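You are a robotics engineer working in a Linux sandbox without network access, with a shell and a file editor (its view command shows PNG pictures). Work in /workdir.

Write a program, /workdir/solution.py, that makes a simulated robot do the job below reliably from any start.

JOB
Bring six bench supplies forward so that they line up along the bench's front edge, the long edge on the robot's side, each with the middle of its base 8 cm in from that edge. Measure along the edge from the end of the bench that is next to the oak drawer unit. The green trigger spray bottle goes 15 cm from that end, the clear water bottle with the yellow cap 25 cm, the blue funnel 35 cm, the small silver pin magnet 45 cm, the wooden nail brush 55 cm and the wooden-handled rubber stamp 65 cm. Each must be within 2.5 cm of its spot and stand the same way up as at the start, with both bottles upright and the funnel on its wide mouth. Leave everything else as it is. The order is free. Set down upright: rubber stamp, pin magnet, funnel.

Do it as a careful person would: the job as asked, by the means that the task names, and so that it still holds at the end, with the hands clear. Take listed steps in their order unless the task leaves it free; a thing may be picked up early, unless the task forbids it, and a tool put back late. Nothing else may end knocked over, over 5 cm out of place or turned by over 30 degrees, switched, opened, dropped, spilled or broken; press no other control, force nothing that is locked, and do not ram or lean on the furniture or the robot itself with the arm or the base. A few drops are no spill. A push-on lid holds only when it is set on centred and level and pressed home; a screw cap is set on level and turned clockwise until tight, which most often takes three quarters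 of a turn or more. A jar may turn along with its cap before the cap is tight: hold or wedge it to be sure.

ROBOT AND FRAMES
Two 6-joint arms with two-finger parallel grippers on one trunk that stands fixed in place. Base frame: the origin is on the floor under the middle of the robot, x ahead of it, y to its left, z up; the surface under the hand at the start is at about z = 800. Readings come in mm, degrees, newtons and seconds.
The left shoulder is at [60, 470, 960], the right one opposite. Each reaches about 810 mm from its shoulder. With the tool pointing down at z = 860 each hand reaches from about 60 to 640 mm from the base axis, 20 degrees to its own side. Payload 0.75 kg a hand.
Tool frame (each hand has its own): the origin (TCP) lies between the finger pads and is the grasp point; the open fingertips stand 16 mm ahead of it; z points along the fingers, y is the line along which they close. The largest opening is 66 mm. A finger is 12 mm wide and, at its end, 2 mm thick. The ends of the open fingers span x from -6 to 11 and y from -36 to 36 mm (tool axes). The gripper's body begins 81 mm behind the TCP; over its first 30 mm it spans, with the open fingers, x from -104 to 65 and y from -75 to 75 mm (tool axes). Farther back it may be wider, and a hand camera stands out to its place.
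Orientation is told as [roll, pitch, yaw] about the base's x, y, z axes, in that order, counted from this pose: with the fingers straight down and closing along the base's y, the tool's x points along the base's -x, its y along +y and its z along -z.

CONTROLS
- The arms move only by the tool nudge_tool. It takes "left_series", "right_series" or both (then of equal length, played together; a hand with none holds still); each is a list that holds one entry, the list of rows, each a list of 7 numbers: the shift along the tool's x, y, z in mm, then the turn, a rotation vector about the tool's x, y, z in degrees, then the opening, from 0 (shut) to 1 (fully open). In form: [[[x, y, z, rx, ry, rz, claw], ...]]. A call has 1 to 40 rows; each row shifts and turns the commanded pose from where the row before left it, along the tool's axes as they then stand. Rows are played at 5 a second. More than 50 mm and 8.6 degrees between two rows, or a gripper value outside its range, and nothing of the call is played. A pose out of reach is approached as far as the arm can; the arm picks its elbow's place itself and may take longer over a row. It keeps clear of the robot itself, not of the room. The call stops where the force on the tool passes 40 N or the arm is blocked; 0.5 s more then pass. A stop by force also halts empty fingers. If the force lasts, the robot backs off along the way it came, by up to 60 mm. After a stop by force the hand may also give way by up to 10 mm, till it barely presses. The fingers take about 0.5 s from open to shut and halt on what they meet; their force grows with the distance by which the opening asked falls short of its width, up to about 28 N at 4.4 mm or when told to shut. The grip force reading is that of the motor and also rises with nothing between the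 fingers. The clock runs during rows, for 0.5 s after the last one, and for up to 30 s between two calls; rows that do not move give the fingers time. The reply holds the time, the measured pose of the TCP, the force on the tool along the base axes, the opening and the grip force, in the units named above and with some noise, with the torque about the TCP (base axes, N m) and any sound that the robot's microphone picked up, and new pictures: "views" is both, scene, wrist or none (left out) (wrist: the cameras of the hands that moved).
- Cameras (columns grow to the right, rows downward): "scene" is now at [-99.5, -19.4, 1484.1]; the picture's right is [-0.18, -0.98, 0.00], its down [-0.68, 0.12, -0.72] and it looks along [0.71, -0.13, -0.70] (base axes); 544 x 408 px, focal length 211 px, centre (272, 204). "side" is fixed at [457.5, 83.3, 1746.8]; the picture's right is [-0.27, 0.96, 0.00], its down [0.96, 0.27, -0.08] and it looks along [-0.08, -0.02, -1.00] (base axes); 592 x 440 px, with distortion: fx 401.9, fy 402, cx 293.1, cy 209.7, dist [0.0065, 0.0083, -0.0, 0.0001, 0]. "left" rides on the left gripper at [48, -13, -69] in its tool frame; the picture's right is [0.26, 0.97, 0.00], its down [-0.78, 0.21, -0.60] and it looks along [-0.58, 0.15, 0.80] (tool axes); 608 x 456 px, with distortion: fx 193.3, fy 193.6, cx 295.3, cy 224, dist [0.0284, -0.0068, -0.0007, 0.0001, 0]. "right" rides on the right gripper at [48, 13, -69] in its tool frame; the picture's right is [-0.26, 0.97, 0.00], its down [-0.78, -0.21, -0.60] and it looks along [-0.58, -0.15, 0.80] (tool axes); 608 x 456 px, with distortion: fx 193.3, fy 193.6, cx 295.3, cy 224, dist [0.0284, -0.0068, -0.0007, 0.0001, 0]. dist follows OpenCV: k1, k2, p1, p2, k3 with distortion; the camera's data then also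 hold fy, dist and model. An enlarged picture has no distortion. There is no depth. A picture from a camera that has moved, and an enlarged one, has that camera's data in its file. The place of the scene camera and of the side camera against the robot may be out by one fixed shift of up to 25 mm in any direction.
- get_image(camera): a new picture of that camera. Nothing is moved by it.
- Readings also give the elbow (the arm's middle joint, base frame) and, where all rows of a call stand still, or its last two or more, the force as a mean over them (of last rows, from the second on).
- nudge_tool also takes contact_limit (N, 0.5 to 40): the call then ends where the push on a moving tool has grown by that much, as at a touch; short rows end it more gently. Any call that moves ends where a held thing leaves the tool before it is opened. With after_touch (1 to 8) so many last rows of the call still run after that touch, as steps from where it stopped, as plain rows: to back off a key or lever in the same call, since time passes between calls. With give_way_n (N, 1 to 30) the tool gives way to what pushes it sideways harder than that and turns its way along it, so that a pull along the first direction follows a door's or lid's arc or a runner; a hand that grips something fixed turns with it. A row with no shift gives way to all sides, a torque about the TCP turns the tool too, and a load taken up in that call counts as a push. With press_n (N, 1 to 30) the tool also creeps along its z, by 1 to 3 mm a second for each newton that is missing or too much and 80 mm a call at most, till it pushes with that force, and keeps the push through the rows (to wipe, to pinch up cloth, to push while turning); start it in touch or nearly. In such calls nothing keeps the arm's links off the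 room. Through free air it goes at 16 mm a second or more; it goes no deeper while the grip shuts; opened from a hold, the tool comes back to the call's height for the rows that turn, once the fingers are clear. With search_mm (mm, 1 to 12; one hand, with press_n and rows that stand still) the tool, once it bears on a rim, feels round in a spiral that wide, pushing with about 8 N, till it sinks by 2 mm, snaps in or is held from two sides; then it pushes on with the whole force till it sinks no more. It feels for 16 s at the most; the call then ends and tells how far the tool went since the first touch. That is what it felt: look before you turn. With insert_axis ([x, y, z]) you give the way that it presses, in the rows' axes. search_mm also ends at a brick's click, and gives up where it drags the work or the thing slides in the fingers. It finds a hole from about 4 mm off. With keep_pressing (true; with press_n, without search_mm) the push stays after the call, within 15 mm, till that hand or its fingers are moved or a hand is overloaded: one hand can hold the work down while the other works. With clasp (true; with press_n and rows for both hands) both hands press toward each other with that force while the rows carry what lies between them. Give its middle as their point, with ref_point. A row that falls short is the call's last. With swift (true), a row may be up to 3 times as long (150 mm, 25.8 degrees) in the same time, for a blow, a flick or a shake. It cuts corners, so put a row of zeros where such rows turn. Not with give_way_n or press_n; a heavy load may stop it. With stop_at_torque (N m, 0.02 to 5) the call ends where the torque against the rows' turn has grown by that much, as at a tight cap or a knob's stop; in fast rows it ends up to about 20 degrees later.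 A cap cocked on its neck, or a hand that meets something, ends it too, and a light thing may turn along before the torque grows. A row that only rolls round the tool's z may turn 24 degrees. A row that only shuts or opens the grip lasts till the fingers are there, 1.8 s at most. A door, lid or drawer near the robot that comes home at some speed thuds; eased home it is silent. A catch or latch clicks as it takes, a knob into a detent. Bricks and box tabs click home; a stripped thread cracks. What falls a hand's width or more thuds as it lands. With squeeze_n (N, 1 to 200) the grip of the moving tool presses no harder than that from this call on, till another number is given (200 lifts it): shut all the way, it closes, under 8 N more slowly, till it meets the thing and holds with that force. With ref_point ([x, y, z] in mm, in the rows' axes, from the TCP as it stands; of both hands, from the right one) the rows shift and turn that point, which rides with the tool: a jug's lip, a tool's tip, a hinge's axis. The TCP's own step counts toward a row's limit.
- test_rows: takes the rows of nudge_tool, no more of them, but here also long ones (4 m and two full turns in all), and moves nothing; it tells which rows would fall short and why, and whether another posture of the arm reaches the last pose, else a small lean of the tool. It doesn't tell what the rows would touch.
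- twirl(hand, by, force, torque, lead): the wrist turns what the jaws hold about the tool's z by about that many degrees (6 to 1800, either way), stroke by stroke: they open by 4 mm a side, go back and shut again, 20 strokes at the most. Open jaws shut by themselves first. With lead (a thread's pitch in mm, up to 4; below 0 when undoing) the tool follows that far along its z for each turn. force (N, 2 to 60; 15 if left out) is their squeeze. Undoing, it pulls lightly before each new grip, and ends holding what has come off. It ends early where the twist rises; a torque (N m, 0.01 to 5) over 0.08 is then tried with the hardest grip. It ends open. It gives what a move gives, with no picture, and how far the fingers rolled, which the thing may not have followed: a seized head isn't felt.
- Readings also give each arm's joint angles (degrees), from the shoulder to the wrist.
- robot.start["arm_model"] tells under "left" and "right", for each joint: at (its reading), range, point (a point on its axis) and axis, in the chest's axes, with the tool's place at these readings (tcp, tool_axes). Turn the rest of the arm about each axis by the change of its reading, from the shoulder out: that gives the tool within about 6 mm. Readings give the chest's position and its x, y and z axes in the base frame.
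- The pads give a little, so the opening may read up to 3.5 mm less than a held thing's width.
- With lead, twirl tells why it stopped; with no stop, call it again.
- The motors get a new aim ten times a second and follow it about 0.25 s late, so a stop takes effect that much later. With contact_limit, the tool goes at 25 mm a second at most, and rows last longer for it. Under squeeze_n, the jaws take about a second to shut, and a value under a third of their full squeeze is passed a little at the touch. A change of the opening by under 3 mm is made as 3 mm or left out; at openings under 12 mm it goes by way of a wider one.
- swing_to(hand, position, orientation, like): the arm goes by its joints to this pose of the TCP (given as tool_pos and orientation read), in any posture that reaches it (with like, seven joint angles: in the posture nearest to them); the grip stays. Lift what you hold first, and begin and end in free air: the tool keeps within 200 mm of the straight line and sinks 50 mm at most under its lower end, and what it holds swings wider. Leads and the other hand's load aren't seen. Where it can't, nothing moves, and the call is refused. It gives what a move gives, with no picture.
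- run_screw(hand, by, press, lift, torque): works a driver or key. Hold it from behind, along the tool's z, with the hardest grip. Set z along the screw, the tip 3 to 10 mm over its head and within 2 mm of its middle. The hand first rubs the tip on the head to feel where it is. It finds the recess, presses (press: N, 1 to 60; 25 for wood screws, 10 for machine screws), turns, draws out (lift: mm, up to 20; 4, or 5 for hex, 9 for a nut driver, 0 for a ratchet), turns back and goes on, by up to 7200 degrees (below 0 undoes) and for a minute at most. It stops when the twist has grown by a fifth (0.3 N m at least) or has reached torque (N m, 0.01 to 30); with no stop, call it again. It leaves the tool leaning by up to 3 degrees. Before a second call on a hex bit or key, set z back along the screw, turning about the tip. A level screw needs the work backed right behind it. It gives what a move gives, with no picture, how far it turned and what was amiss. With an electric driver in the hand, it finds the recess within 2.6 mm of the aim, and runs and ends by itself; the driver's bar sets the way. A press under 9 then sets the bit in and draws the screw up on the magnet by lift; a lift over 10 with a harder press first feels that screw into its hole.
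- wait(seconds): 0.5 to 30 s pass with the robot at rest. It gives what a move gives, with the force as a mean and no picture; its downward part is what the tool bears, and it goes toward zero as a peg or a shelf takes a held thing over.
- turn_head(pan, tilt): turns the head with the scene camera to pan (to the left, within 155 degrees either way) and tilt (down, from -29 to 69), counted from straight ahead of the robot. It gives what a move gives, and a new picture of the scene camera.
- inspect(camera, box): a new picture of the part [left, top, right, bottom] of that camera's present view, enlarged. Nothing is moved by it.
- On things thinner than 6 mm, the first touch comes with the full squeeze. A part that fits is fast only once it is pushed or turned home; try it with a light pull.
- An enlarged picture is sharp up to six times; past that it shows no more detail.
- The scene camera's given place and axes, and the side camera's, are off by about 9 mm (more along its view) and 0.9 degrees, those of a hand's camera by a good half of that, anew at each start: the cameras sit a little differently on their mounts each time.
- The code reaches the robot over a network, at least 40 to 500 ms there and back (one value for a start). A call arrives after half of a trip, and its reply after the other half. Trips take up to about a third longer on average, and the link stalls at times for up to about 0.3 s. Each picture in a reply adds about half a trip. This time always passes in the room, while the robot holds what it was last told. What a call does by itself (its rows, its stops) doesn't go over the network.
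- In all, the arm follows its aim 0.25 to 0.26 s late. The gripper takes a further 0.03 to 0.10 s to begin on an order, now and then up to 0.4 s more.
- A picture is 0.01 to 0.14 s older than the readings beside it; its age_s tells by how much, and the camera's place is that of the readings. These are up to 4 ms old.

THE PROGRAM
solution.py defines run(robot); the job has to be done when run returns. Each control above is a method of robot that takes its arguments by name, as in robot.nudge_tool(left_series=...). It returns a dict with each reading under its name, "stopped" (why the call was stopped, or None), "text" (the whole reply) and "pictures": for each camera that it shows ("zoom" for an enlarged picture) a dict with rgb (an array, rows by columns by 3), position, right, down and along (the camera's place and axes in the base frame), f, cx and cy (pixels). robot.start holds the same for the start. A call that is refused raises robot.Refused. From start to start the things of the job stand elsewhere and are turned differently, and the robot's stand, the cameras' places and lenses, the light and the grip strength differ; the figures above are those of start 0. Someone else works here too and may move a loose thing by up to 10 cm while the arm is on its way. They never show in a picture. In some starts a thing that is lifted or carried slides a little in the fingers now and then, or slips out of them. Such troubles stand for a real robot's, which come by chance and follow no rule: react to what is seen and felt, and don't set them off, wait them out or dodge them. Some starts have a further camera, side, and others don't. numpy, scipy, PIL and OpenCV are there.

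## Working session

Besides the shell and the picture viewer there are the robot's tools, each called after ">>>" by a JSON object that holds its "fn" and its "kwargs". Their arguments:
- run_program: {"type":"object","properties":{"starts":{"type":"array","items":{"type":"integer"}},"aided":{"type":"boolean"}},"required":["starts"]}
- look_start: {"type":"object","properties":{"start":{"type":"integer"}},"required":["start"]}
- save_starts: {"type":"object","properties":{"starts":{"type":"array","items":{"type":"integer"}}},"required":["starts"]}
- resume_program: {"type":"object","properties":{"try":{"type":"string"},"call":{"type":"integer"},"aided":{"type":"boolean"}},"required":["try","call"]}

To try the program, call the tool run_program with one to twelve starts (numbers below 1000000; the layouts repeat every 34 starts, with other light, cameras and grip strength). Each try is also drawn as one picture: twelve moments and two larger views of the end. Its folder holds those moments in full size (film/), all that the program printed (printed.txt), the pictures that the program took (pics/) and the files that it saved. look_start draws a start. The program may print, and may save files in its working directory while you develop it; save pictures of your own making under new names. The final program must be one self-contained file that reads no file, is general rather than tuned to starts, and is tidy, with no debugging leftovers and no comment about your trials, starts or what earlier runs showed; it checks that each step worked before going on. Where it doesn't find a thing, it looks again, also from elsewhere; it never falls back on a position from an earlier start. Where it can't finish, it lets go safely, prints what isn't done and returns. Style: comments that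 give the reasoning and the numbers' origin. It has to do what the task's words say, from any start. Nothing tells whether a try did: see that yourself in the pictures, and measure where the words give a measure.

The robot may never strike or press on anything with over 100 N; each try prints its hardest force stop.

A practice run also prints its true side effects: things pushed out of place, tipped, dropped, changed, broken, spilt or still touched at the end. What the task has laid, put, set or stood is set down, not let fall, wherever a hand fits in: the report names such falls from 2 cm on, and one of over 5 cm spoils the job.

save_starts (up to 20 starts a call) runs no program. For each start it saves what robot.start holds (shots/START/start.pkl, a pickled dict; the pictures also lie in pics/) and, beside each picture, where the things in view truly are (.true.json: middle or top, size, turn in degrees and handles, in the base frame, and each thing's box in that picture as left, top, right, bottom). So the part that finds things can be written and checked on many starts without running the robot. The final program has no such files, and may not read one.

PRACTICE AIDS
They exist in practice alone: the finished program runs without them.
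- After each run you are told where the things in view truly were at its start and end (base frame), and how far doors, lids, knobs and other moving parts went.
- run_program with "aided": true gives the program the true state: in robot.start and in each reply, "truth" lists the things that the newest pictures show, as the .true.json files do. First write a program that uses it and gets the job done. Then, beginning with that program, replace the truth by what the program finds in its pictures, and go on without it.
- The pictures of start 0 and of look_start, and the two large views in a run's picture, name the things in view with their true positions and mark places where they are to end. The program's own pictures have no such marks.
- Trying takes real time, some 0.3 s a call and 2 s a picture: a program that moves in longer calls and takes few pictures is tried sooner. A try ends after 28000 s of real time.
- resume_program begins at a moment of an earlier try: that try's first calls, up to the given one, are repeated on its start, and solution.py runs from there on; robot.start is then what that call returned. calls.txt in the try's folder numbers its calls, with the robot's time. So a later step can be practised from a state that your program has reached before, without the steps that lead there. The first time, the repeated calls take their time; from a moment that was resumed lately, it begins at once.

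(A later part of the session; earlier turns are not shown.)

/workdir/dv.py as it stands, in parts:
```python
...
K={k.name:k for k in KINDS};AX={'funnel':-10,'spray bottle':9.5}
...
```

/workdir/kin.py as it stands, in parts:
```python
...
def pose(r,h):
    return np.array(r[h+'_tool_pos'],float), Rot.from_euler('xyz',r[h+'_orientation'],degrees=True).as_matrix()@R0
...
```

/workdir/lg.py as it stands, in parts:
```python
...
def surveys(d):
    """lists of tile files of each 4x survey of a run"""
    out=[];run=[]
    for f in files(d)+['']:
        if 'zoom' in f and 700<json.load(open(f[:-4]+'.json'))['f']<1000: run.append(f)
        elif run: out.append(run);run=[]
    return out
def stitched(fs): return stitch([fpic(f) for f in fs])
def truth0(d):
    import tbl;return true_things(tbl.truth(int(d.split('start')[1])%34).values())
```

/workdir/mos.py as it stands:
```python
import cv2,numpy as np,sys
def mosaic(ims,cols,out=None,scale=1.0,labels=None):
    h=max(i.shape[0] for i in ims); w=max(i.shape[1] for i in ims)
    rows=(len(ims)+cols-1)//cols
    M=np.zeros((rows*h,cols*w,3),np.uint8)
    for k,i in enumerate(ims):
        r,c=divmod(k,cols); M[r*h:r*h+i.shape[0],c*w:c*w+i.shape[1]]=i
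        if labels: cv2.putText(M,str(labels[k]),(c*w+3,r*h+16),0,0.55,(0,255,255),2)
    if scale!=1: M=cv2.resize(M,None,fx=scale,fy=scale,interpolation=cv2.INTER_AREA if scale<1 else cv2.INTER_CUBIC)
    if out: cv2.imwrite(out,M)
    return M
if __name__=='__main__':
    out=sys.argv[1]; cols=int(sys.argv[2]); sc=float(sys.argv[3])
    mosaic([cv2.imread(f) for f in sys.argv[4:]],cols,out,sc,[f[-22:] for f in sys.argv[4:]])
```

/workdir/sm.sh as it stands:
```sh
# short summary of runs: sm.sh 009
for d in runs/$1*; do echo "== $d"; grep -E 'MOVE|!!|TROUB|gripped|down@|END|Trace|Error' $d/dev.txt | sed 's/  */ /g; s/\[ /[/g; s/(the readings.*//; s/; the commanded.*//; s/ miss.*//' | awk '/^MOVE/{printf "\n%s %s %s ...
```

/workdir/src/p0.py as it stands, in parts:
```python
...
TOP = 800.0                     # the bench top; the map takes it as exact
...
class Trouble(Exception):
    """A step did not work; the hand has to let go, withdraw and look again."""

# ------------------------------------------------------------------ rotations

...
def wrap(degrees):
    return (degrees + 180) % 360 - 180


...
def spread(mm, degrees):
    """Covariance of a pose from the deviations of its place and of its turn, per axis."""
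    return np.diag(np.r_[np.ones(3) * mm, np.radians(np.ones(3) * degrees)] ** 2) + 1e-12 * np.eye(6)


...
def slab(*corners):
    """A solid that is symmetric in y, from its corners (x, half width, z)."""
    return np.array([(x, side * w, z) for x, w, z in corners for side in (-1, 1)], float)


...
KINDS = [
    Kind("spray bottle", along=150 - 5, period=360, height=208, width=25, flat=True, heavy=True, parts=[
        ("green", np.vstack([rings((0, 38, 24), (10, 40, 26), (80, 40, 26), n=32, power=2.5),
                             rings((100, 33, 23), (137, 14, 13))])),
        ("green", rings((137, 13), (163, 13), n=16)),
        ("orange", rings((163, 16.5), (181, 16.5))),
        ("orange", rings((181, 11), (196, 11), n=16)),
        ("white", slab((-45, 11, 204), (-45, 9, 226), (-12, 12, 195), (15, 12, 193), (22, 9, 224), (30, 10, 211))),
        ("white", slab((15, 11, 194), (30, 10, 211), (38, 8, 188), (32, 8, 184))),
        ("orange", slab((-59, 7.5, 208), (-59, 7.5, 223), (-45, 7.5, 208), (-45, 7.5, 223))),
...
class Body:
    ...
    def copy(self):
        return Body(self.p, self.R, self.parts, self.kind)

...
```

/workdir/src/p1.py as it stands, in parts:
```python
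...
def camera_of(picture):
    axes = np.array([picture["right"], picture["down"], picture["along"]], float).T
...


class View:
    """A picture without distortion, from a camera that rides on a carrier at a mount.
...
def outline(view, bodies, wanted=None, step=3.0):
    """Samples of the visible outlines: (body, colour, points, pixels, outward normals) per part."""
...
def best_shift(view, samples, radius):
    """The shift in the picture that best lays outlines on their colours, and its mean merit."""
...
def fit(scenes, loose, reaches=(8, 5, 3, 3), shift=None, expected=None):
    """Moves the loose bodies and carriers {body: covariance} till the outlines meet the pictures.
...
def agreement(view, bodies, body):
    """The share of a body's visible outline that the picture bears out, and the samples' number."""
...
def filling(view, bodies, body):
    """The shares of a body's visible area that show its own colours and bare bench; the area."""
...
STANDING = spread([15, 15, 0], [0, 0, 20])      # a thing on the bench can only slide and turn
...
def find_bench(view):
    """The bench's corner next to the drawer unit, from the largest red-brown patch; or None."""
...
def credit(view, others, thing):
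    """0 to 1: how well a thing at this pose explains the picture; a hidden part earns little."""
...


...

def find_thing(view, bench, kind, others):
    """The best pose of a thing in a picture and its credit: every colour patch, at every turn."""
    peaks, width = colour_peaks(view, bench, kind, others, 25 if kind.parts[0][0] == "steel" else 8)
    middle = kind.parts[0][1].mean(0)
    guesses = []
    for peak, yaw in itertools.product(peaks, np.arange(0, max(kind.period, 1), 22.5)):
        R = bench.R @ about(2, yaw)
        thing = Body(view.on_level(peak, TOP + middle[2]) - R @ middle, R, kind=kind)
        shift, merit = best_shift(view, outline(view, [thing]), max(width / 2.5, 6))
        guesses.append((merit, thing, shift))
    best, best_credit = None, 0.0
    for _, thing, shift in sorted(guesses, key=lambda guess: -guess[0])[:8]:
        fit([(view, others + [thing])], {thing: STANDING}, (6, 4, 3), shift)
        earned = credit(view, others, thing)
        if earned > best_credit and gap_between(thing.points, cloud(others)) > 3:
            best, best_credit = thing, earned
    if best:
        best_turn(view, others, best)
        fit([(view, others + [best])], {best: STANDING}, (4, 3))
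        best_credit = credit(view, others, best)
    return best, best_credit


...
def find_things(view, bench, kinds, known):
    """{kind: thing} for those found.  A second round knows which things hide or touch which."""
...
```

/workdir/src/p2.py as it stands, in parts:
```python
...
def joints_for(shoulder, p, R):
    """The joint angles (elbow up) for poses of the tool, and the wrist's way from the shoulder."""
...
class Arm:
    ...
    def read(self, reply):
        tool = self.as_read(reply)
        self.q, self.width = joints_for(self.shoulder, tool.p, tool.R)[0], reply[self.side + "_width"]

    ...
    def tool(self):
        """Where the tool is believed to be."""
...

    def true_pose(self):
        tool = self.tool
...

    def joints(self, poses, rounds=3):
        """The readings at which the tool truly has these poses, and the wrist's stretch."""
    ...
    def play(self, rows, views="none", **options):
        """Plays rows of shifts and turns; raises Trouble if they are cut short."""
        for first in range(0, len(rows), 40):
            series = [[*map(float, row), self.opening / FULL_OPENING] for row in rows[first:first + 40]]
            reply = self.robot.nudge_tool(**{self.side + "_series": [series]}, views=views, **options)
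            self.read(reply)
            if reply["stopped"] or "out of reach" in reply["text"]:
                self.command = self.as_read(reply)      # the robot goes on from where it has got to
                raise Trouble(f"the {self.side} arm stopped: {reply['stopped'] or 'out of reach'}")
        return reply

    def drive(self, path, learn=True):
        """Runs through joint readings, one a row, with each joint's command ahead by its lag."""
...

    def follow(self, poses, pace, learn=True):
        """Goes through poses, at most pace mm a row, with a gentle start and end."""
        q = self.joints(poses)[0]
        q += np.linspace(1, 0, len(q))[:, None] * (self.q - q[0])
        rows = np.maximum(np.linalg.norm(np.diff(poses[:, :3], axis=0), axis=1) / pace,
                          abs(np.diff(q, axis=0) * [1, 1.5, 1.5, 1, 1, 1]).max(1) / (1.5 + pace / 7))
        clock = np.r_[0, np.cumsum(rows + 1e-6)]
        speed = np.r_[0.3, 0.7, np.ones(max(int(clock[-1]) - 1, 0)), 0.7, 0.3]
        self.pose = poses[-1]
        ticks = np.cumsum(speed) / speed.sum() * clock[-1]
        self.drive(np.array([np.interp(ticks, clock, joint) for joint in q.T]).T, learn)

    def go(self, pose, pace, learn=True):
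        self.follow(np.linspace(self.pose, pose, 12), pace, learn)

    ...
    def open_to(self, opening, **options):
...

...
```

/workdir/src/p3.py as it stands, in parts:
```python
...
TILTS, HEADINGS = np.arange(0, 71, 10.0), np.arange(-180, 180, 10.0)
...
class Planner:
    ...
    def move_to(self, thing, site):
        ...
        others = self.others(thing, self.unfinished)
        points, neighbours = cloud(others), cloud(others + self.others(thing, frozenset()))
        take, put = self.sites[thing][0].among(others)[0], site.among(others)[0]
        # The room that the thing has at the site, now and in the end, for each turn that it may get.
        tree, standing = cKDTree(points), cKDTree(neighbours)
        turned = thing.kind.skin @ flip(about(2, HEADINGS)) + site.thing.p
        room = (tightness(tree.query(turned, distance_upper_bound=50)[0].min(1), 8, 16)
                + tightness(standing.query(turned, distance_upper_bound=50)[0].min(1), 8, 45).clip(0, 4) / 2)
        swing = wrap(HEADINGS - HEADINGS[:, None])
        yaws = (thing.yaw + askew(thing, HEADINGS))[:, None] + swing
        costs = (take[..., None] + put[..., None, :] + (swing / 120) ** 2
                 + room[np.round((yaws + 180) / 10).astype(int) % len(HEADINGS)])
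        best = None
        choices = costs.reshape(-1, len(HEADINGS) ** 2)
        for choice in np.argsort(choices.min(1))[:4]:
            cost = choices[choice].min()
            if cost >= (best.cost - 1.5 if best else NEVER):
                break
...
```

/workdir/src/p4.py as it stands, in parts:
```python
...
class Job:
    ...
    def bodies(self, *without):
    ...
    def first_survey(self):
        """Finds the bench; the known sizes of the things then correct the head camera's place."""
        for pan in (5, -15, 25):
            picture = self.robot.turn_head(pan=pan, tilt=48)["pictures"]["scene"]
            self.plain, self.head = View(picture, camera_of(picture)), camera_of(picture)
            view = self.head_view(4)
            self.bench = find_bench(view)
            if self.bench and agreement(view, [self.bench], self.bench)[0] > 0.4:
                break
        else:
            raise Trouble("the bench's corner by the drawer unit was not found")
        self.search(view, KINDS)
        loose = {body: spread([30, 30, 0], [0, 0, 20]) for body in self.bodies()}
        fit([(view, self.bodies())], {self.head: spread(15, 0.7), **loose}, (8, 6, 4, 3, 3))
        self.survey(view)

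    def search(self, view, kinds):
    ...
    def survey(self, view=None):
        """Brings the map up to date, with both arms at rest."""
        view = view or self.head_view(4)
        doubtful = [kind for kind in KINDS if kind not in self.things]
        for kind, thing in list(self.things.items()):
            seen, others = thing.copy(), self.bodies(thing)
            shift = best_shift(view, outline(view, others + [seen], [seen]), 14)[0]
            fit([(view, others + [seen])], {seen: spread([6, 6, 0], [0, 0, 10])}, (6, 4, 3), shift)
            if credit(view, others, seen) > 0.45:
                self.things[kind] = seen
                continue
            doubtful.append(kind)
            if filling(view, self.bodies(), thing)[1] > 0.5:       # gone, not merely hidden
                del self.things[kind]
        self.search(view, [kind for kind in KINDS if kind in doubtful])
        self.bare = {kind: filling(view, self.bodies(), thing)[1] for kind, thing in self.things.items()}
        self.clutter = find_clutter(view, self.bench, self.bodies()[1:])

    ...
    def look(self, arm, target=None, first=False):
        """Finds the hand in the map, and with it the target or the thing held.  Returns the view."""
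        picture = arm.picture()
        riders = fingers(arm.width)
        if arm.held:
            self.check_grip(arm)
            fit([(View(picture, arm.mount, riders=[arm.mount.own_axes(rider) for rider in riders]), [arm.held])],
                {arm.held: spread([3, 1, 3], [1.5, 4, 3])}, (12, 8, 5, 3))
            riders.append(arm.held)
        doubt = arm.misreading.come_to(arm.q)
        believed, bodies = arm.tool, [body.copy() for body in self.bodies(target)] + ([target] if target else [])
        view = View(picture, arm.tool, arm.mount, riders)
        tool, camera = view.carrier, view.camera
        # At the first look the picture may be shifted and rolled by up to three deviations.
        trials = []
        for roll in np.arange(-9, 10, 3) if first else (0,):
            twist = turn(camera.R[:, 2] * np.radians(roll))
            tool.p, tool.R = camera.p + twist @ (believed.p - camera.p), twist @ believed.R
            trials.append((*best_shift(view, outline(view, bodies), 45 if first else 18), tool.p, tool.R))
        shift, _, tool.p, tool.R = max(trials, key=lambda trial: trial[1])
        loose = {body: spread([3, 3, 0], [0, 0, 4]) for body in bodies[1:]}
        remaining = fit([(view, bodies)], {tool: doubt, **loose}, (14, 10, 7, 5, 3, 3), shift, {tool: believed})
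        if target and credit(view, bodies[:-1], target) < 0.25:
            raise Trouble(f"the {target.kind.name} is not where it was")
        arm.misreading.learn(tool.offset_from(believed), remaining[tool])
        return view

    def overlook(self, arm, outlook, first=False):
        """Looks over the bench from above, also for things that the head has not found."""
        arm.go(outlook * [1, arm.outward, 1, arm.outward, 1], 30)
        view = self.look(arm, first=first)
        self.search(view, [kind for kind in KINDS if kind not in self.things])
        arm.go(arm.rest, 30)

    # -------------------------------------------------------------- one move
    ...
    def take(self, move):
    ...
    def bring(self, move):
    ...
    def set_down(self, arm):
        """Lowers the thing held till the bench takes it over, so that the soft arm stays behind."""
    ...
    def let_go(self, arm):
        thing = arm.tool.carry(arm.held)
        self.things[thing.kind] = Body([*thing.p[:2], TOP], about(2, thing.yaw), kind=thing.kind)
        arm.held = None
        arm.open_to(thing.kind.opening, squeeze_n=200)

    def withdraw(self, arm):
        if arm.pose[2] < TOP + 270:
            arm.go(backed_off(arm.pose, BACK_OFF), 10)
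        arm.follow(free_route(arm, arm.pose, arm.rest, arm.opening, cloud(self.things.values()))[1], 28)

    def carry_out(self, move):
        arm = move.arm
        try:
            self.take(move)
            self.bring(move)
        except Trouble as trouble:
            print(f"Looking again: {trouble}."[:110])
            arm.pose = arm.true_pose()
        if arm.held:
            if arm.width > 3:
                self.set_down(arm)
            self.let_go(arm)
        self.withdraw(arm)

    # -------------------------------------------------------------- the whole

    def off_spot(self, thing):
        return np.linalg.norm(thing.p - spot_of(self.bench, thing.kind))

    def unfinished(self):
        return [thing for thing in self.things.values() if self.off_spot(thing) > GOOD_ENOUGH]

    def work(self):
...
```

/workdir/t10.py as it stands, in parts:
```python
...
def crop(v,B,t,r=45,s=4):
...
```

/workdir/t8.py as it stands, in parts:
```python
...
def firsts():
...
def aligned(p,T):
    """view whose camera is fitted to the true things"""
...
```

```bash
cd /workdir && cat t10.py dv.py | head -60; cat > t13.py <<'E'
from t10 import *
ims=[];lab=[]
for d,p,T in firsts():
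    s=int(d.split('start')[1])
    if s not in(0,1,3,22): continue
    cam=camera_of(p);v=View(p,cam);b=find_bench(v);c0=cam.copy()
    for _ in range(2):
        th=find_things(v,b,KINDS,[]);B=list(th.values())
        fit([(v,[b]+B)],{cam:spread(15,.7),**{t:spread([30,30,0],[0,0,20]) for t in [b]+B}},(8,6,4,3,3),expected={cam:c0})
    k=K['pin magnet'];f,c=find_thing(v,b,k,B)
    ims.append(crop(v,[],th[k],30,5));lab.append(s)
    ims.append(crop(v,[],f,30,5));lab.append('%d f%.2f'%(s,c));print(s,f.p)
mosaic(ims,4,'v/a.png',1,lab)
E
python3 t13.py
```

```text
from t8 import *
def crop(v,B,t,r=45,s=4):
    q=v.project(t.p+[0,0,t.kind.height/2])[0].round().astype(int);im=draw(v,B,s);x,y=(q*s);return im[max(y-r*s,0):y+r*s,max(x-r*s,0):x+r*s]
if __name__=='__main__':
  ims=[];lab=[]
  for d,p,T in firsts():
    s=int(d.split('start')[1])
    if s not in(10,19,0,8): continue
    v=View(p,camera_of(p));b=find_bench(v);th=find_things(v,b,KINDS,[]);B=list(th.values())
    k=K['rubber stamp' if s==8 else 'pin magnet'];ims.append(crop(v,B,th[k]));lab.append(s)
    k=K['pin magnet' if s in(10,0) else 'nail brush'];f,c=find_thing(v,b,k,B);ims.append(crop(v,B+[f],f,*( (45,4) if s in(10,0) else (90,2))));lab.append('false %.2f'%c)
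  mosaic(ims,4,'v/a.png',1,lab)
import pickle,glob,json,time
from lib import *
from mos import mosaic
np.set_printoptions(precision=1,suppress=True,linewidth=200)
TN={'trigger spray bottle':'spray bottle','water bottle':'water bottle','funnel':'funnel','nail brush':'nail brush','rubber stamp':'rubber stamp','steel pin magnet':'pin magnet'}
K={k.name:k for k in KINDS};AX={'funnel':-10,'spray bottle':9.5}
def true_things(tr):
    out={}
    for t in tr:
        if t['name'] in TN:
            n=TN[t['name']];R=about(2,t['yaw']);out[n]=Body(np.array([*t['centre'][:2],t['foot_top_z'][0]])+R[:,0]*AX.get(n,0),R,kind=K[n]);out[n].tilt=t['tilt']
        if t['name']=='laminate bench': out['bench']=Body([t['centre'][0]-540,t['centre'][1]-1100,800],np.eye(3),BENCH)
    return out
def draw(v,bodies,scale=1,col=(0,255,255)):
    im=cv2.resize(v.rgb[...,::-1],None,fx=scale,fy=scale,interpolation=cv2.INTER_CUBIC)
    for b,c,X,q,n in outline(v,bodies):
        g,w=nearest_edges(v,c,q,n,4)
        for a,ok in zip(q,(abs(g)<2)&(w>.3)): cv2.circle(im,tuple(np.round((a+.5)*scale-.5).astype(int).tolist()),1 if scale>1 else 0,(0,255,0) if ok else (255,0,255),-1)
    return im
3 [ 673.  -224.2  800. ]
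0 [ 697.8 -312.1  800. ]
1 [ 760.8 -319.5  800. ]
22 [ 662.4 -206.6  800. ]
```

View /workdir/v/a.png

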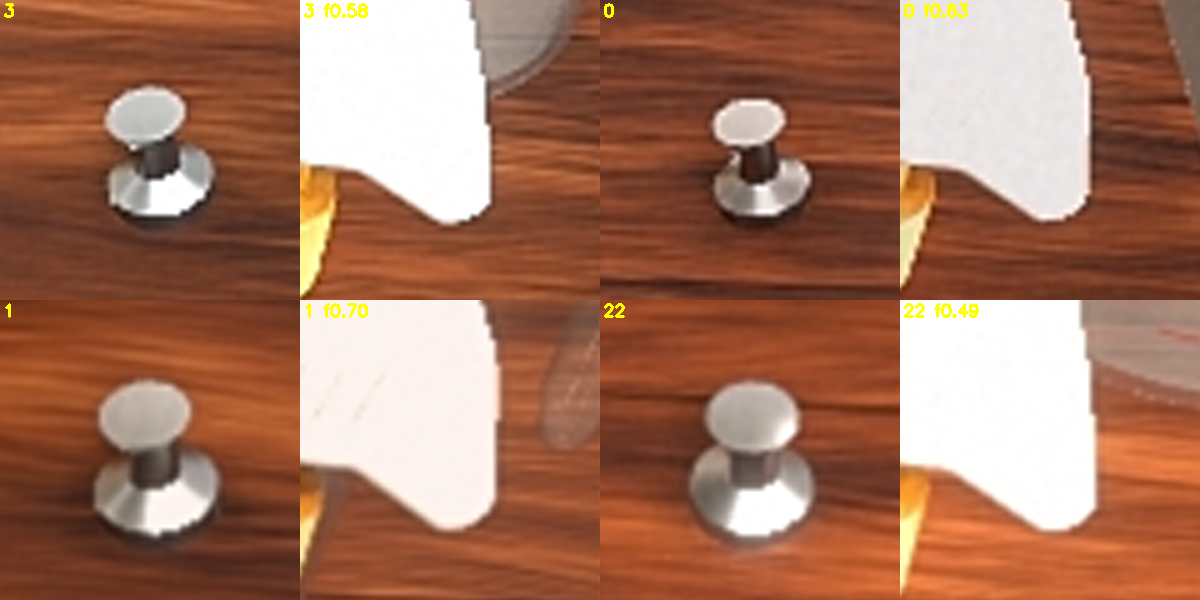

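```bash
cd /workdir && cat > t13.py <<'E'
from t10 import *
ims=[];lab=[]
for d,p,T in firsts():
    s=int(d.split('start')[1])
    if s not in(0,1,3,22,23,19): continue
    cam=camera_of(p);v=View(p,cam);b=find_bench(v);c0=cam.copy()
    for _ in range(2):
        th=find_things(v,b,KINDS,[]);B=list(th.values())
        fit([(v,[b]+B)],{cam:spread(15,.7),**{t:spread([30,30,0],[0,0,20]) for t in [b]+B}},(8,6,4,3,3),expected={cam:c0})
    t=th[K['spray bottle']];u=t.copy();u.p=u.p+[0,0,90]-t.R[:,0]*10;ims.append(crop(v,B,u,100,2));lab.append(s);print(s,t.yaw,T['spray bottle'].yaw)
mosaic(ims,3,'v/a.png',1,lab)
E
python3 t13.py
```

```text
19 -90.72622473854315 -90.0
23 -94.05933019190805 -90.0
3 -88.73271198320813 -90.0
0 -90.18251696816337 -90.0
1 -88.1477573698458 -90.0
22 -91.72855328472119 -90.0
```

View /workdir/v/a.png

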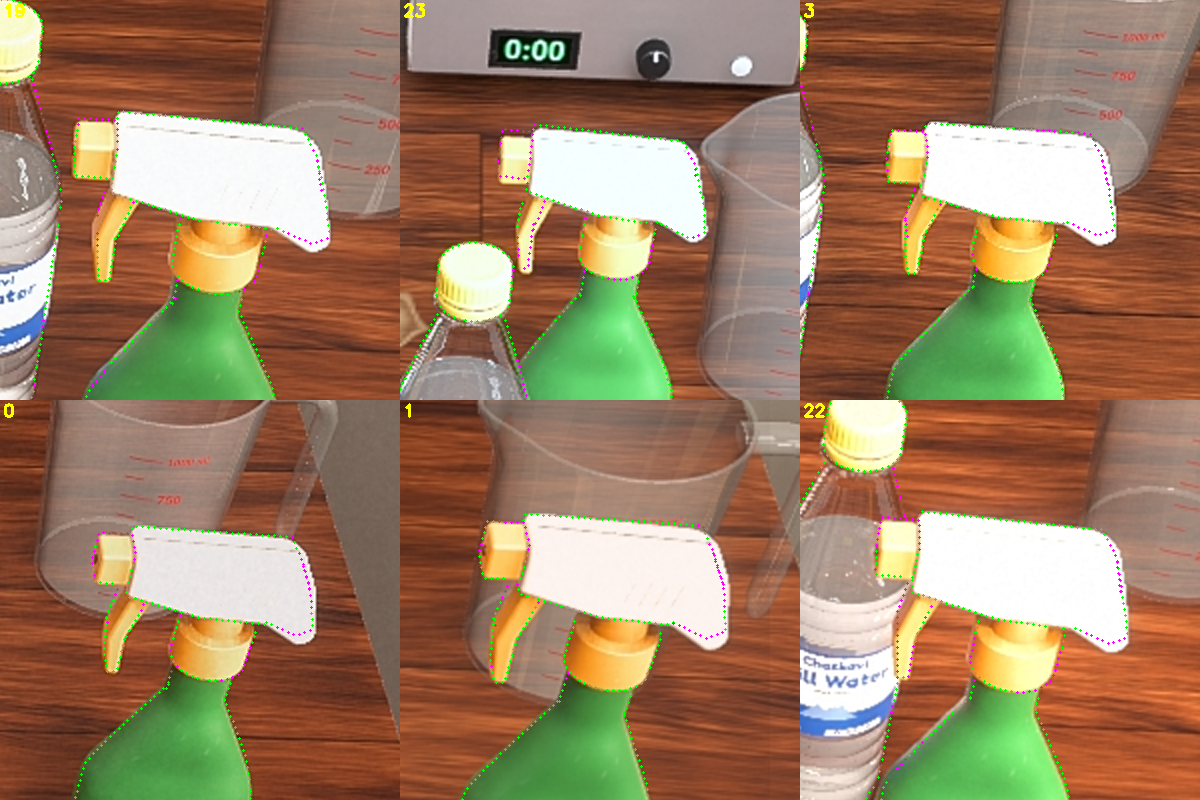

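```bash
cd /workdir && python3 - <<'E'
def sub(f,a,b,c=1):
    s=open(f).read();assert a in s,(f,a);open(f,'w').write(s.replace(a,b,c))
def between(f,a,b,new):
    s=open(f).read();i=s.index(a);j=s.index(b,i);open(f,'w').write(s[:i]+new+s[j:])
sub('src/p0.py','''(15, 12, 193), (22, 9, 224), (30, 10, 211))),
        ("white", slab((15, 11, 194), (30, 10, 211), (38, 8, 188), (32, 8, 184))),''','''(15, 12, 193), (24, 9, 224), (32, 12, 211))),
        ("white", slab((15, 12, 193), (32, 12, 211), (39, 11, 188), (33, 11, 184))),''')
between('src/p1.py','def find_thing(','    """The best pose','''def refit(view, others, thing, radius, freedom):
    """A thing as it fits best within radius pixels of where it is expected, and its credit."""
    seen = thing.copy()
    shift = best_shift(view, outline(view, others + [seen], [seen]), radius)[0]
    fit([(view, others + [seen])], {seen: freedom}, (6, 4, 3), shift)
    return seen, credit(view, others, seen)


def find_thing(view, bench, kind, others):
''')
between('src/p4.py','        self.search(view, KINDS)\n','        self.survey(view)','''        for _ in range(2):      # what a misplaced camera has let slip is found the second time
            self.things = find_things(view, self.bench, KINDS, [])
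            loose = {body: spread([30, 30, 0], [0, 0, 20]) for body in self.bodies()}
            fit([(view, self.bodies())], {self.head: spread(15, 0.7), **loose}, (8, 6, 4, 3, 3),
                expected={self.head: camera_of(picture)})
''')
between('src/p4.py','            seen, others = thing.copy(), self.bodies(thing)','                self.things[kind] = seen','''            seen, earned = refit(view, self.bodies(thing), thing, 14, spread([6, 6, 0], [0, 0, 10]))
            if earned > 0.45:
''')
between('src/p4.py','        if target and credit(view','        arm.misreading.learn','''        if target:
            # Someone may have pushed it a little; it is followed if it clearly fits better there.
            earned = credit(view, bodies[:-1], target)
            moved, better = refit(view, bodies[:-1], target, 40, STANDING)
            if better > max(earned + 0.2, 0.5):
                target.p, target.R = moved.p, moved.R
            elif earned < 0.25:
                raise Trouble(f"the {target.kind.name} is not where it was")
''')
between('src/p4.py','    def carry_out','    # -------------------------------------------------------------- the whole','''    def attempt(self, arm, *steps):
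        """Does steps till one fails; tells whether all have worked."""
        try:
            for step in steps:
                step()
            return True
        except (Trouble, self.robot.Refused) as trouble:
            print(f"Starting over from here: {trouble}.")
            arm.pose = arm.true_pose()
            return False

    def clear(self, arm):
        """Sets down what the hand holds, wherever that is, and brings the arm to its rest."""
        if arm.held:
            for _ in range(3):
                if arm.width < 3 or self.attempt(arm, lambda: self.set_down(arm)):
                    break
            self.let_go(arm)
        if not any(self.attempt(arm, lambda: self.withdraw(arm)) for _ in range(3)):
            raise Trouble(f"the {arm.side} arm cannot get back to its rest")

    def carry_out(self, move):
        self.attempt(move.arm, lambda: self.take(move), lambda: self.bring(move))
        self.clear(move.arm)

''')
sub('src/p4.py','''        arm.held = None
        arm.open_to(thing.kind.opening, squeeze_n=200)

    def withdraw(self, arm):
        if arm.pose[2] < TOP + 270:
''','''        arm.held, arm.opening = None, thing.kind.opening

    def withdraw(self, arm):
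        arm.open_to(arm.opening, squeeze_n=200)
        if arm.pose[2] < TOP + 270:
''')
sub('src/p4.py','''        arm.go(outlook * [1, arm.outward, 1, arm.outward, 1], 30)
        view = self.look(arm, first=first)
        self.search(view, [kind for kind in KINDS if kind not in self.things])
        arm.go(arm.rest, 30)
''','''        arm.go(outlook * [1, arm.outward, 1, arm.outward, 1], 30)
        view = self.look(arm, first=first)
        self.search(view, [kind for kind in KINDS if kind not in self.things])
        arm.go(arm.rest, 30)
''')
sub('src/p2.py','''raise Trouble(f"the {self.side} arm stopped: {reply['stopped'] or 'out of reach'}")''','''raise Stopped(f"the {self.side} arm stopped ({reply['stopped'] or 'out of reach'})")''')
sub('src/p0.py','''# ------------------------------------------------------------------ rotations''','''class Stopped(Trouble):
    """The robot has cut a move short."""


# ------------------------------------------------------------------ rotations''')
sub('src/p2.py','''        self.q, self.width = joints_for(self.shoulder, tool.p, tool.R)[0], reply[self.side + "_width"]''','''        (self.q, self.stretch), self.width = joints_for(self.shoulder, tool.p, tool.R), reply[self.side + "_width"]''')
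between('src/p2.py','    def follow(self','    def go(self','''    def timed(self, poses, pace):
        """Joint readings along poses, at most pace mm a row, with a gentle start and end."""
        q = self.joints(poses)[0]
        q += np.linspace(1, 0, len(q))[:, None] * (self.q - q[0])
        rows = np.maximum(np.linalg.norm(np.diff(poses[:, :3], axis=0), axis=1) / pace,
                          abs(np.diff(q, axis=0) * [1, 1.5, 1.5, 1, 1, 1]).max(1) / (1.5 + pace / 7))
        clock = np.r_[0, np.cumsum(rows + 1e-6)]
        speed = np.r_[0.3, 0.7, np.ones(max(int(clock[-1]) - 1, 0)), 0.7, 0.3]
        ticks = np.cumsum(speed) / speed.sum() * clock[-1]
        return np.array([np.interp(ticks, clock, joint) for joint in q.T]).T

    def follow(self, poses, pace, learn=True):
        """Goes through poses.

        A nearly straight arm reads the friction of its joints as a force along it, which can pass
        the robot's limit in free air.  After such a stop it goes on at half the pace.
        """
        self.pose = poses[-1]
        for tries_left in (2, 1, 0):
            try:
                return self.drive(self.timed(poses, pace), learn)
            except Stopped as stop:
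                if not tries_left or self.stretch < 530 or "force" not in str(stop):
                    raise
                reached = np.linalg.norm(poses[:-1, :3] - self.tool.p, axis=1).argmin()
                poses, pace = poses[reached:], pace / 2

''')
sub('src/p3.py','''        swing = wrap(HEADINGS - HEADINGS[:, None])
''','''        room = np.max([np.roll(room, steps) for steps in range(-2, 3)], 0)      # it may turn by 20 degrees more
        swing = wrap(HEADINGS - HEADINGS[:, None])
''')
E
grep -h '!!' runs/008*/dev.txt runs/009*/dev.txt | cut -c1-330; python3 build.py dev && python3 t9.py 009
```

```text
!! call 124 stopped in row 4 (left hand): the force on the tool passed its limit at 40 N (the readings are from after the stop); the commanded pose is now the measured one []
!! call 160 stopped in row 17 (left hand): the held thing left the tool; the commanded pose is now the measured one []
!! call 228 stopped in row 4 (left hand): the force on the tool passed its limit at 40 N (the readings are from after the stop); the commanded pose is now the measured one []
!! call 264 stopped in row 2 (left hand): the force on the tool passed its limit at 40 N (the readings are from after the stop); the commanded pose is now the measured one []
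!! call 251 stopped in row 13 (left hand): the held thing left the tool; the commanded pose is now the measured one []
!! call 130 stopped in row 4 (right hand): the force on the tool passed its limit at 40 N (the readings are from after the stop); the commanded pose is now the measured one []
0 3.6s b0.82 spr 0,0 c81 f0|wat 0,0 c85 f20|fun 0,0 c93 f0|rub 0,0 c95 f26|nai 0,1 c92 f64|pin 0,0 c91 f29
1 4.5s b0.84 spr -1,1 c86 f0|wat -1,0 c84 f10|fun -1,-1 c91 f0|rub -1,-1 c95 f34|nai 0,0 c92 f52|pin -1,0 c89 f37
22 5.3s b0.89 spr -1,-1 c72 f0|wat 0,-1 c87 f16|fun 0,-1 c93 f0|rub 1,1 c88 f28|nai 0,-1 c92 f51|pin 0,0 c88 f27
5 4.1s b0.85 spr 1,2 c84 f0|wat 1,2 c86 f14|fun 0,1 c93 f0|rub -2,0 c83 f19|nai 0,1 c93 f60|pin 0,1 c78 f25
```

>>> {"fn": "run_program", "kwargs": {"starts": [4,6,7,9,11,12], "aided": true}}

```text
start 4: the program ran to its end; ended at 404 s after 271 calls; force stops 0; side effects: none; picture: runs/010_start4/film.png
truly, at the start (base frame, mm): nail brush middle [360.0, 48.0, 817.0], turned -90.0 degrees; laminate bench middle [810.0, 700.0, 400.0], turned -90.0 degrees; rubber stamp middle [581.0, 361.0, 839.0], turned -90.0 degrees; steel pin magnet middle [444.0, 208.0, 813.0], turned -151.0 degrees; trigger spray bottle middle [597.0, -244.0, 912.0], turned -90.0 degrees; water bottle middle [550.0, -60.0, 906.0], turned -90.0 degrees; funnel middle [650.0, 70.0, 862.0], turned -90.0 degrees; lid middle [550.0, -60.0, 1010.0], turned -90.0 degrees; spray bottle trigger middle [597.0, -213.0, 980.0], turned to -0.0 degrees (shut 0.0, open 20.0); big amethyst cluster middle [612.0, 477.0, 829.0], turned -90.0 degrees
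truly, at the end (base frame, mm): nail brush middle [353.0, 147.0, 817.0], turned -99.0 degrees; laminate bench middle [810.0, 700.0, 400.0], turned -90.0 degrees; rubber stamp middle [351.0, 249.0, 839.0], turned -90.0 degrees; steel pin magnet middle [351.0, 53.0, 813.0], turned -132.0 degrees; trigger spray bottle middle [364.0, -253.0, 912.0], turned -169.0 degrees; water bottle middle [354.0, -162.0, 906.0], turned -100.0 degrees; funnel middle [342.0, -49.0, 862.0], turned -143.0 degrees; spray bottle trigger middle [394.0, -248.0, 980.0], turned to -0.0 degrees (shut 0.0, open 20.0); lid middle [354.0, -162.0, 1010.0], turned -100.0 degrees; big amethyst cluster middle [612.0, 477.0, 829.0], turned -90.0 degrees; small bismuth bar middle [603.0, 549.0, 812.0], turned -90.0 degrees; pale amethyst middle [659.0, 459.0, 829.0], turned -90.0 degrees; bismuth crystal middle [622.0, 556.0, 816.0], turned -90.0 degrees; long dark amethyst middle [655.0, 509.0, 824.0], turned -90.0 degrees; green bismuth note middle [624.0, 570.0, 808.0], its own corners [[601.0, 593.0, 809.0], [596.0, 551.0, 808.0], [648.0, 543.0, 808.0], [646.0, 598.0, 808.0]], 100% lying open; small dark amethyst middle [683.0, 451.0, 818.0], turned -90.0 degrees
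truly, parts that move: spray bottle trigger turns from 0 (shut) to 20 (open) degrees: -0 at the start, -0 to -0 on the way, -0 at the end

start 6: the program ran to its end; ended at 475 s after 295 calls; force stops 2, the hardest at 40 N; side effects: none; picture: runs/010_start6/film.png
truly, at the start (base frame, mm): nail brush middle [564.0, 19.0, 817.0], turned -90.0 degrees; laminate bench middle [860.0, 800.0, 400.0], turned -90.0 degrees; rubber stamp middle [618.0, 328.0, 839.0], turned -90.0 degrees; steel pin magnet middle [553.0, 296.0, 813.0], turned 109.0 degrees; trigger spray bottle middle [518.0, -123.0, 912.0], turned -90.0 degrees; water bottle middle [627.0, 48.0, 906.0], turned 180.0 degrees; funnel middle [700.0, 170.0, 862.0], turned -90.0 degrees; spray bottle trigger middle [518.0, -92.0, 980.0], turned to -0.0 degrees (shut 0.0, open 20.0); lid middle [627.0, 48.0, 1010.0], turned 180.0 degrees
truly, at the end (base frame, mm): nail brush middle [403.0, 247.0, 817.0], turned 10.0 degrees; laminate bench middle [860.0, 800.0, 400.0], turned -90.0 degrees; rubber stamp middle [402.0, 349.0, 839.0], turned -91.0 degrees; steel pin magnet middle [400.0, 153.0, 813.0], turned 108.0 degrees; trigger spray bottle middle [409.0, -150.0, 912.0], turned -150.0 degrees; water bottle middle [394.0, -60.0, 906.0], turned 148.0 degrees; funnel middle [394.0, 49.0, 862.0], turned -151.0 degrees; spray bottle trigger middle [436.0, -135.0, 980.0], turned to -0.0 degrees (shut 0.0, open 20.0); lid middle [394.0, -60.0, 1010.0], turned 148.0 degrees; big amethyst cluster middle [662.0, 577.0, 829.0], turned -90.0 degrees
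truly, parts that move: spray bottle trigger turns from 0 (shut) to 20 (open) degrees: -0 at the start, -0 to -0 on the way, -0 at the end
Starting over from here: the left arm stopped (stopped in row 3 (left hand): the force on the tool passed its limit at 40 N (the readings are from after the stop); the commanded pose is now the measured one).

start 7: the program ran to its end; ended at 388 s after 286 calls; force stops 0; side effects: none; picture: runs/010_start7/film.png
truly, at the start (base frame, mm): nail brush middle [354.0, 69.0, 817.0], turned -90.0 degrees; laminate bench middle [760.0, 700.0, 400.0], turned -90.0 degrees; rubber stamp middle [528.0, 318.0, 839.0], turned -90.0 degrees; steel pin magnet middle [394.0, 154.0, 813.0], turned -39.0 degrees; trigger spray bottle middle [443.0, -260.0, 912.0], turned -90.0 degrees; water bottle middle [500.0, -60.0, 906.0], turned -90.0 degrees; funnel middle [600.0, 70.0, 862.0], turned -90.0 degrees; spray bottle trigger middle [443.0, -229.0, 980.0], turned to -0.0 degrees (shut 0.0, open 20.0); lid middle [500.0, -60.0, 1010.0], turned -90.0 degrees; measuring jug middle [700.0, -270.0, 872.0], turned -90.0 degrees
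truly, at the end (base frame, mm): nail brush middle [301.0, 149.0, 817.0], turned -80.0 degrees; laminate bench middle [760.0, 700.0, 400.0], turned -90.0 degrees; rubber stamp middle [300.0, 247.0, 839.0], turned -90.0 degrees; steel pin magnet middle [301.0, 55.0, 813.0], turned -18.0 degrees; trigger spray bottle middle [302.0, -255.0, 912.0], turned -151.0 degrees; water bottle middle [301.0, -162.0, 906.0], turned -99.0 degrees; funnel middle [293.0, -53.0, 862.0], turned -140.0 degrees; spray bottle trigger middle [329.0, -240.0, 980.0], turned to -0.0 degrees (shut 0.0, open 20.0); lid middle [301.0, -162.0, 1010.0], turned -99.0 degrees; big amethyst cluster middle [562.0, 477.0, 829.0], turned -90.0 degrees; pale amethyst middle [609.0, 459.0, 829.0], turned -90.0 degrees; small bismuth bar middle [553.0, 549.0, 812.0], turned -90.0 degrees; long dark amethyst middle [605.0, 509.0, 824.0], turned -90.0 degrees; bismuth crystal middle [572.0, 556.0, 816.0], turned -90.0 degrees; small dark amethyst middle [633.0, 451.0, 818.0], turned -90.0 degrees; green bismuth note middle [574.0, 570.0, 808.0], its own corners [[551.0, 593.0, 809.0], [546.0, 551.0, 808.0], [598.0, 543.0, 808.0], [596.0, 598.0, 808.0]], 100% lying open
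truly, parts that move: spray bottle trigger turns from 0 (shut) to 20 (open) degrees: -0 at the start, -0 to -0 on the way, -0 at the end

start 9: the program ran to its end; ended at 380 s after 255 calls; force stops 0; side effects: none; picture: runs/010_start9/film.png
truly, at the start (base frame, mm): nail brush middle [440.0, 159.0, 817.0], turned -90.0 degrees; laminate bench middle [860.0, 800.0, 400.0], turned -90.0 degrees; rubber stamp middle [585.0, 191.0, 839.0], turned -90.0 degrees; steel pin magnet middle [627.0, 270.0, 813.0], turned -161.0 degrees; trigger spray bottle middle [498.0, -7.0, 912.0], turned -90.0 degrees; water bottle middle [600.0, 40.0, 906.0], turned -90.0 degrees; funnel middle [700.0, 170.0, 862.0], turned -90.0 degrees; spray bottle trigger middle [498.0, 24.0, 980.0], turned to -0.0 degrees (shut 0.0, open 20.0); lid middle [600.0, 40.0, 1010.0], turned -90.0 degrees
truly, at the end (base frame, mm): nail brush middle [403.0, 249.0, 817.0], turned -90.0 degrees; laminate bench middle [860.0, 800.0, 400.0], turned -90.0 degrees; rubber stamp middle [402.0, 349.0, 839.0], turned -89.0 degrees; steel pin magnet middle [403.0, 157.0, 813.0], turned -172.0 degrees; trigger spray bottle middle [417.0, -152.0, 912.0], turned -170.0 degrees; water bottle middle [393.0, -59.0, 906.0], turned -101.0 degrees; funnel middle [393.0, 48.0, 862.0], turned -140.0 degrees; spray bottle trigger middle [447.0, -147.0, 980.0], turned to -0.0 degrees (shut 0.0, open 20.0); lid middle [393.0, -59.0, 1010.0], turned -101.0 degrees; big amethyst cluster middle [662.0, 577.0, 829.0], turned -90.0 degrees
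truly, parts that move: spray bottle trigger turns from 0 (shut) to 20 (open) degrees: -0 at the start, -0 to -0 on the way, -0 at the end

start 11: the program ran to its end; ended at 506 s after 277 calls; force stops 0; side effects: none; picture: runs/010_start11/film.png
truly, at the start (base frame, mm): nail brush middle [368.0, 43.0, 817.0], turned -90.0 degrees; laminate bench middle [810.0, 750.0, 400.0], turned -90.0 degrees; rubber stamp middle [462.0, 409.0, 839.0], turned -90.0 degrees; steel pin magnet middle [630.0, 241.0, 813.0], turned -155.0 degrees; trigger spray bottle middle [528.0, -136.0, 912.0], turned -90.0 degrees; water bottle middle [550.0, -10.0, 906.0], turned -90.0 degrees; funnel middle [635.0, 126.0, 862.0], turned 90.0 degrees; spray bottle trigger middle [528.0, -105.0, 980.0], turned to -0.0 degrees (shut 0.0, open 20.0); lid middle [550.0, -10.0, 1010.0], turned -90.0 degrees; big amethyst cluster middle [612.0, 527.0, 829.0], turned -90.0 degrees; pale amethyst middle [659.0, 509.0, 829.0], turned -90.0 degrees; small dark amethyst middle [683.0, 501.0, 818.0], turned -90.0 degrees; long dark amethyst middle [655.0, 559.0, 824.0], turned -90.0 degrees
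truly, at the end (base frame, mm): nail brush middle [351.0, 196.0, 817.0], turned -90.0 degrees; laminate bench middle [810.0, 750.0, 400.0], turned -90.0 degrees; rubber stamp middle [351.0, 301.0, 839.0], turned -90.0 degrees; steel pin magnet middle [351.0, 104.0, 813.0], turned 176.0 degrees; trigger spray bottle middle [366.0, -209.0, 912.0], turned -170.0 degrees; water bottle middle [348.0, -109.0, 906.0], turned -141.0 degrees; funnel middle [356.0, 15.0, 862.0], turned 49.0 degrees; spray bottle trigger middle [396.0, -204.0, 980.0], turned to -0.0 degrees (shut 0.0, open 20.0); lid middle [348.0, -109.0, 1010.0], turned -141.0 degrees; big amethyst cluster middle [612.0, 527.0, 829.0], turned -90.0 degrees; pale amethyst middle [659.0, 509.0, 829.0], turned -90.0 degrees; long dark amethyst middle [655.0, 559.0, 824.0], turned -90.0 degrees
truly, parts that move: spray bottle trigger turns from 0 (shut) to 20 (open) degrees: -0 at the start, -0 to -0 on the way, -0 at the end

start 12: the program ran to its end; ended at 398 s after 255 calls; force stops 0; side effects: none; picture: runs/010_start12/film.png
truly, at the start (base frame, mm): nail brush middle [489.0, 215.0, 817.0], turned -90.0 degrees; laminate bench middle [810.0, 800.0, 400.0], turned -90.0 degrees; rubber stamp middle [652.0, 344.0, 839.0], turned -90.0 degrees; steel pin magnet middle [440.0, 254.0, 813.0], turned -24.0 degrees; trigger spray bottle middle [492.0, -54.0, 912.0], turned -90.0 degrees; water bottle middle [504.0, 48.0, 906.0], turned 90.0 degrees; funnel middle [650.0, 170.0, 862.0], turned -90.0 degrees; spray bottle trigger middle [492.0, -23.0, 980.0], turned to -0.0 degrees (shut 0.0, open 20.0); lid middle [504.0, 48.0, 1010.0], turned 90.0 degrees; measuring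 jug middle [750.0, -170.0, 872.0], turned -90.0 degrees
truly, at the end (base frame, mm): nail brush middle [353.0, 248.0, 817.0], turned -129.0 degrees; laminate bench middle [810.0, 800.0, 400.0], turned -90.0 degrees; rubber stamp middle [353.0, 348.0, 839.0], turned -90.0 degrees; steel pin magnet middle [350.0, 152.0, 813.0], turned -22.0 degrees; trigger spray bottle middle [361.0, -151.0, 912.0], turned -150.0 degrees; water bottle middle [351.0, -53.0, 906.0], turned 80.0 degrees; funnel middle [343.0, 49.0, 862.0], turned -140.0 degrees; spray bottle trigger middle [388.0, -135.0, 980.0], turned to -0.0 degrees (shut 0.0, open 20.0); big amethyst cluster middle [612.0, 577.0, 829.0], turned -90.0 degrees; pale amethyst middle [659.0, 559.0, 829.0], turned -90.0 degrees; lid middle [351.0, -53.0, 1010.0], turned 80.0 degrees
truly, parts that move: spray bottle trigger turns from 0 (shut) to 20 (open) degrees: -0 at the start, -0 to -0 on the way, -0 at the end
```

```bash
cd /workdir && ls runs/010_start4 | head -20 && bash sm.sh 010
```

```text
calls.txt
dev.txt
drives.pkl
film
film.png
log.pkl
pics
printed.txt
solution.py
== runs/010_start11

MOVE@29 nail brush left | gripped w 35.0 | down@58 z -2.2 calls 4
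MOVE@67 spray bottle right | gripped w 23.6 | down@100 z 2.5 calls 4
MOVE@109 water bottle right | gripped w 28.6 | down@144 z -0.3 calls 5
MOVE@153 pin magnet left | gripped w 14.5 | down@191 z -0.6 calls 3
MOVE@200 rubber stamp left | gripped w 27.9 | down@226 z 0.9 calls 5
MOVE@235 funnel left [641.6 | gripped w 16.2 | down@268 z -2.0 calls 3 |END t 502.1 calls 278 real 569 rss 196

survey@23 spray [258 207] e[0 2] water [279 341] e[-1 1] funne [362 466] e[-3 0] rubbe [191 759] e[-1 0] nail [97 395] e[-1 2] pin m [357 590] e[-3 -1] clutter 295
survey@277 spray [87 140] e[0 1] water [79 243] e[1 2] funne [80 359] e[0 2] rubbe [81 654] e[0 3] nail [81 549] e[0 3] pin m [80 456] e[-1 2] clutter 397
== runs/010_start12

MOVE@29 spray bottle right | gripped w 23.7 | down@66 z -1.2 calls 3
MOVE@75 water bottle left | gripped w 28.5 | down@113 z -1.3 calls 4
MOVE@122 rubber stamp left | gripped w 27.8 | down@147 z 5.2 calls 3
MOVE@156 pin magnet left | gripped w 12.8 | down@180 z -0.7 calls 3
MOVE@189 nail brush left | gripped w 34.9 | down@214 z -3.8 calls 4
MOVE@223 funnel left [643.3 | gripped w 16.3 | down@246 z 0.4 calls 3 |END t 396.8 calls 256 real 480 rss 195

survey@23 spray [223 237] e[1 1] water [235 348] e[1 0] funne [381 480] e[1 0] rubbe [382 644] e[0 0] nail [220 515] e[1 0] pin m [170 554] e[0 0] clutter 277
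survey@255 spray [84 144] e[1 0] water [81 247] e[0 0] funne [82 355] e[1 0] rubbe [84 649] e[1 1] nail [83 549] e[0 1] pin m [81 452] e[1 0] clutter 357
== runs/010_start4

MOVE@29 water bottle right | gripped w 28.6 | down@66 z 1.5 calls 4
MOVE@75 nail brush left | gripped w 35.1 | down@104 z 0.2 calls 7
MOVE@113 pin magnet left | gripped w 12.7 | down@137 z 2.2 calls 5
MOVE@146 spray bottle right | gripped w 24.1 | down@180 z 2.1 calls 2
MOVE@189 funnel left [645.1 | gripped w 16.0 | down@224 z -0.8 calls 6
MOVE@233 rubber stamp left | gripped w 27.6 | down@262 z 3.8 calls 2 |END t 402.6 calls 272 real 488 rss 195

survey@23 spray [325 148] e[-2 1] water [278 340] e[-2 0] funne [378 479] e[-2 -1] rubbe [309 759] e[-2 -2] nail MISSING pin m [173 608] e[-1 0] clutter 359
survey@271 spray [85 145] e[0 0] water [84 239] e[0 1] funne [79 358] e[-1 1] rubbe [81 650] e[0 1] nail [82 548] e[-1 1] pin m [80 454] e[-1 1] clutter 381
== runs/010_start6

MOVE@29 spray bottle right | gripped w 23.8 | down@61 z -0.3 calls 3
MOVE@70 rubber stamp left | gripped w 28.1 | down@102 z 1.9 calls 2
MOVE@111 pin magnet left | gripped w 12.9 | down@135 z 1.4 calls 2
MOVE@144 funnel left [703.8 | gripped w 14.4 | down@167 z 0.5 calls 3
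MOVE@176 water bottle left | gripped w 27.3 |!! call 190 stopped in row 3 (left hand): the force on the tool passed its limit at 40 N  | TROUBLE in drive the left arm stopped (stopped in row 3 (left hand): the force on the tool passed its limit at 40 N  | TROU
MOVE@208 water bottle left | gripped w 28.1 | down@246 z 4.2 calls 2
MOVE@255 nail brush left | gripped w 35.1 | down@286 z -0.8 calls 3 |END t 473.8 calls 296 real 584 rss 199

survey@23 spray [200 170] e[2 2] water [307 349] e[0 1] funne [379 480] e[-1 0] rubbe [296 628] e[-2 0] nail [244 320] e[0 1] pin m [232 596] e[-1 0] clutter 245
survey@295 spray [83 146] e[3 1] water [76 242] e[2 2] funne [84 356] e[1 2] rubbe [82 650] e[0 1] nail [83 548] e[0 1] pin m [80 455] e[0 2] clutter 373
== runs/010_start7

MOVE@32 water bottle right | gripped w 28.7 | down@63 z 0.3 calls 3
MOVE@75 nail brush left | gripped w 35.1 | down@107 z -0.8 calls 3
MOVE@119 pin magnet left | gripped w 12.7 | down@147 z 1.8 calls 2
MOVE@159 spray bottle right | gripped w 23.8 | down@190 z -0.4 calls 3
MOVE@202 funnel left [608.9 | gripped w 16.1 | down@232 z 1.6 calls 3
MOVE@244 rubber stamp left | gripped w 27.4 | down@274 z 3.2 calls 2 |END t 385.9 calls 287 real 499 rss 239

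survey@26 spray [223 132] e[0 1] water [279 340] e[-1 0] funne [379 479] e[-1 -1] rubbe [306 716] e[-2 -2] nail MISSING pin m [173 553] e[-1 -1] clutter 417
survey@286 spray [74 141] e[0 0] water [81 239] e[0 1] funne [81 353] e[0 0] rubbe [80 646] e[0 -1] nail [81 548] e[0 -1] pin m [81 454] e[0 -1] clutter 389
== runs/010_start9

MOVE@29 spray bottle right | gripped w 23.9 | down@60 z 2.6 calls 2
MOVE@69 nail brush left | gripped w 35.0 | down@95 z 0.1 calls 3
MOVE@104 water bottle left | gripped w 27.6 | down@132 z 0.9 calls 5
MOVE@141 pin magnet left | gripped w 12.7 | down@171 z -0.9 calls 4
MOVE@180 funnel left [706.4 | gripped w 16.1 | down@206 z 1.2 calls 3
MOVE@215 rubber stamp left | gripped w 27.9 | down@246 z 2.8 calls 3 |END t 379.6 calls 256 real 444 rss 195

survey@23 spray [179 286] e[1 3] water [280 341] e[0 1] funne [378 480] e[-2 0] rubbe MISSING nail [120 460] e[0 1] pin m [304 569] e[-3 -1] clutter 383
survey@255 spray [90 147] e[2 1] water [76 243] e[3 2] funne [81 356] e[1 2] rubbe [82 650] e[0 1] nail [83 550] e[0 1] pin m [82 458] e[-1 1] clutter 399
```

```bash
cd /workdir && cat > t13.py <<'E'
from t10 import *
ims=[];lab=[]
for d,n in(('010_start4','nail brush'),('010_start7','nail brush'),('010_start9','rubber stamp')):
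    p=stitched(surveys(d)[0]);T=truth0(d);v,B=aligned(p,T);t=T[n];ot=[x for x in B if x is not t]
    print(d,credit(v,ot,t),agreement(v,B,t),filling(v,B,t),find_thing(v,T['bench'],t.kind,ot)[1],v.size)
    ims.append(crop(v,B,t,100,2));lab.append(d)
mosaic(ims,3,'v/a.png',1,lab)
E
python3 t13.py
```

```text
010_start4 0.4892265015178601 (np.float64(0.7406632277936299), 134) (np.float64(0.43026244800570324), np.float64(0.004258783435349306), np.float64(4241.0)) 0.5843628236426222 [1600  800]Traceback (most recent call last):
  File "/workdir/t13.py", line 4, in <module>
    p=stitched(surveys(d)[0]);T=truth0(d);v,B=aligned(p,T);t=T[n];ot=[x for x in B if x is not t]
               ~~~~~~~~~~^^^
IndexError: list index out of range
```

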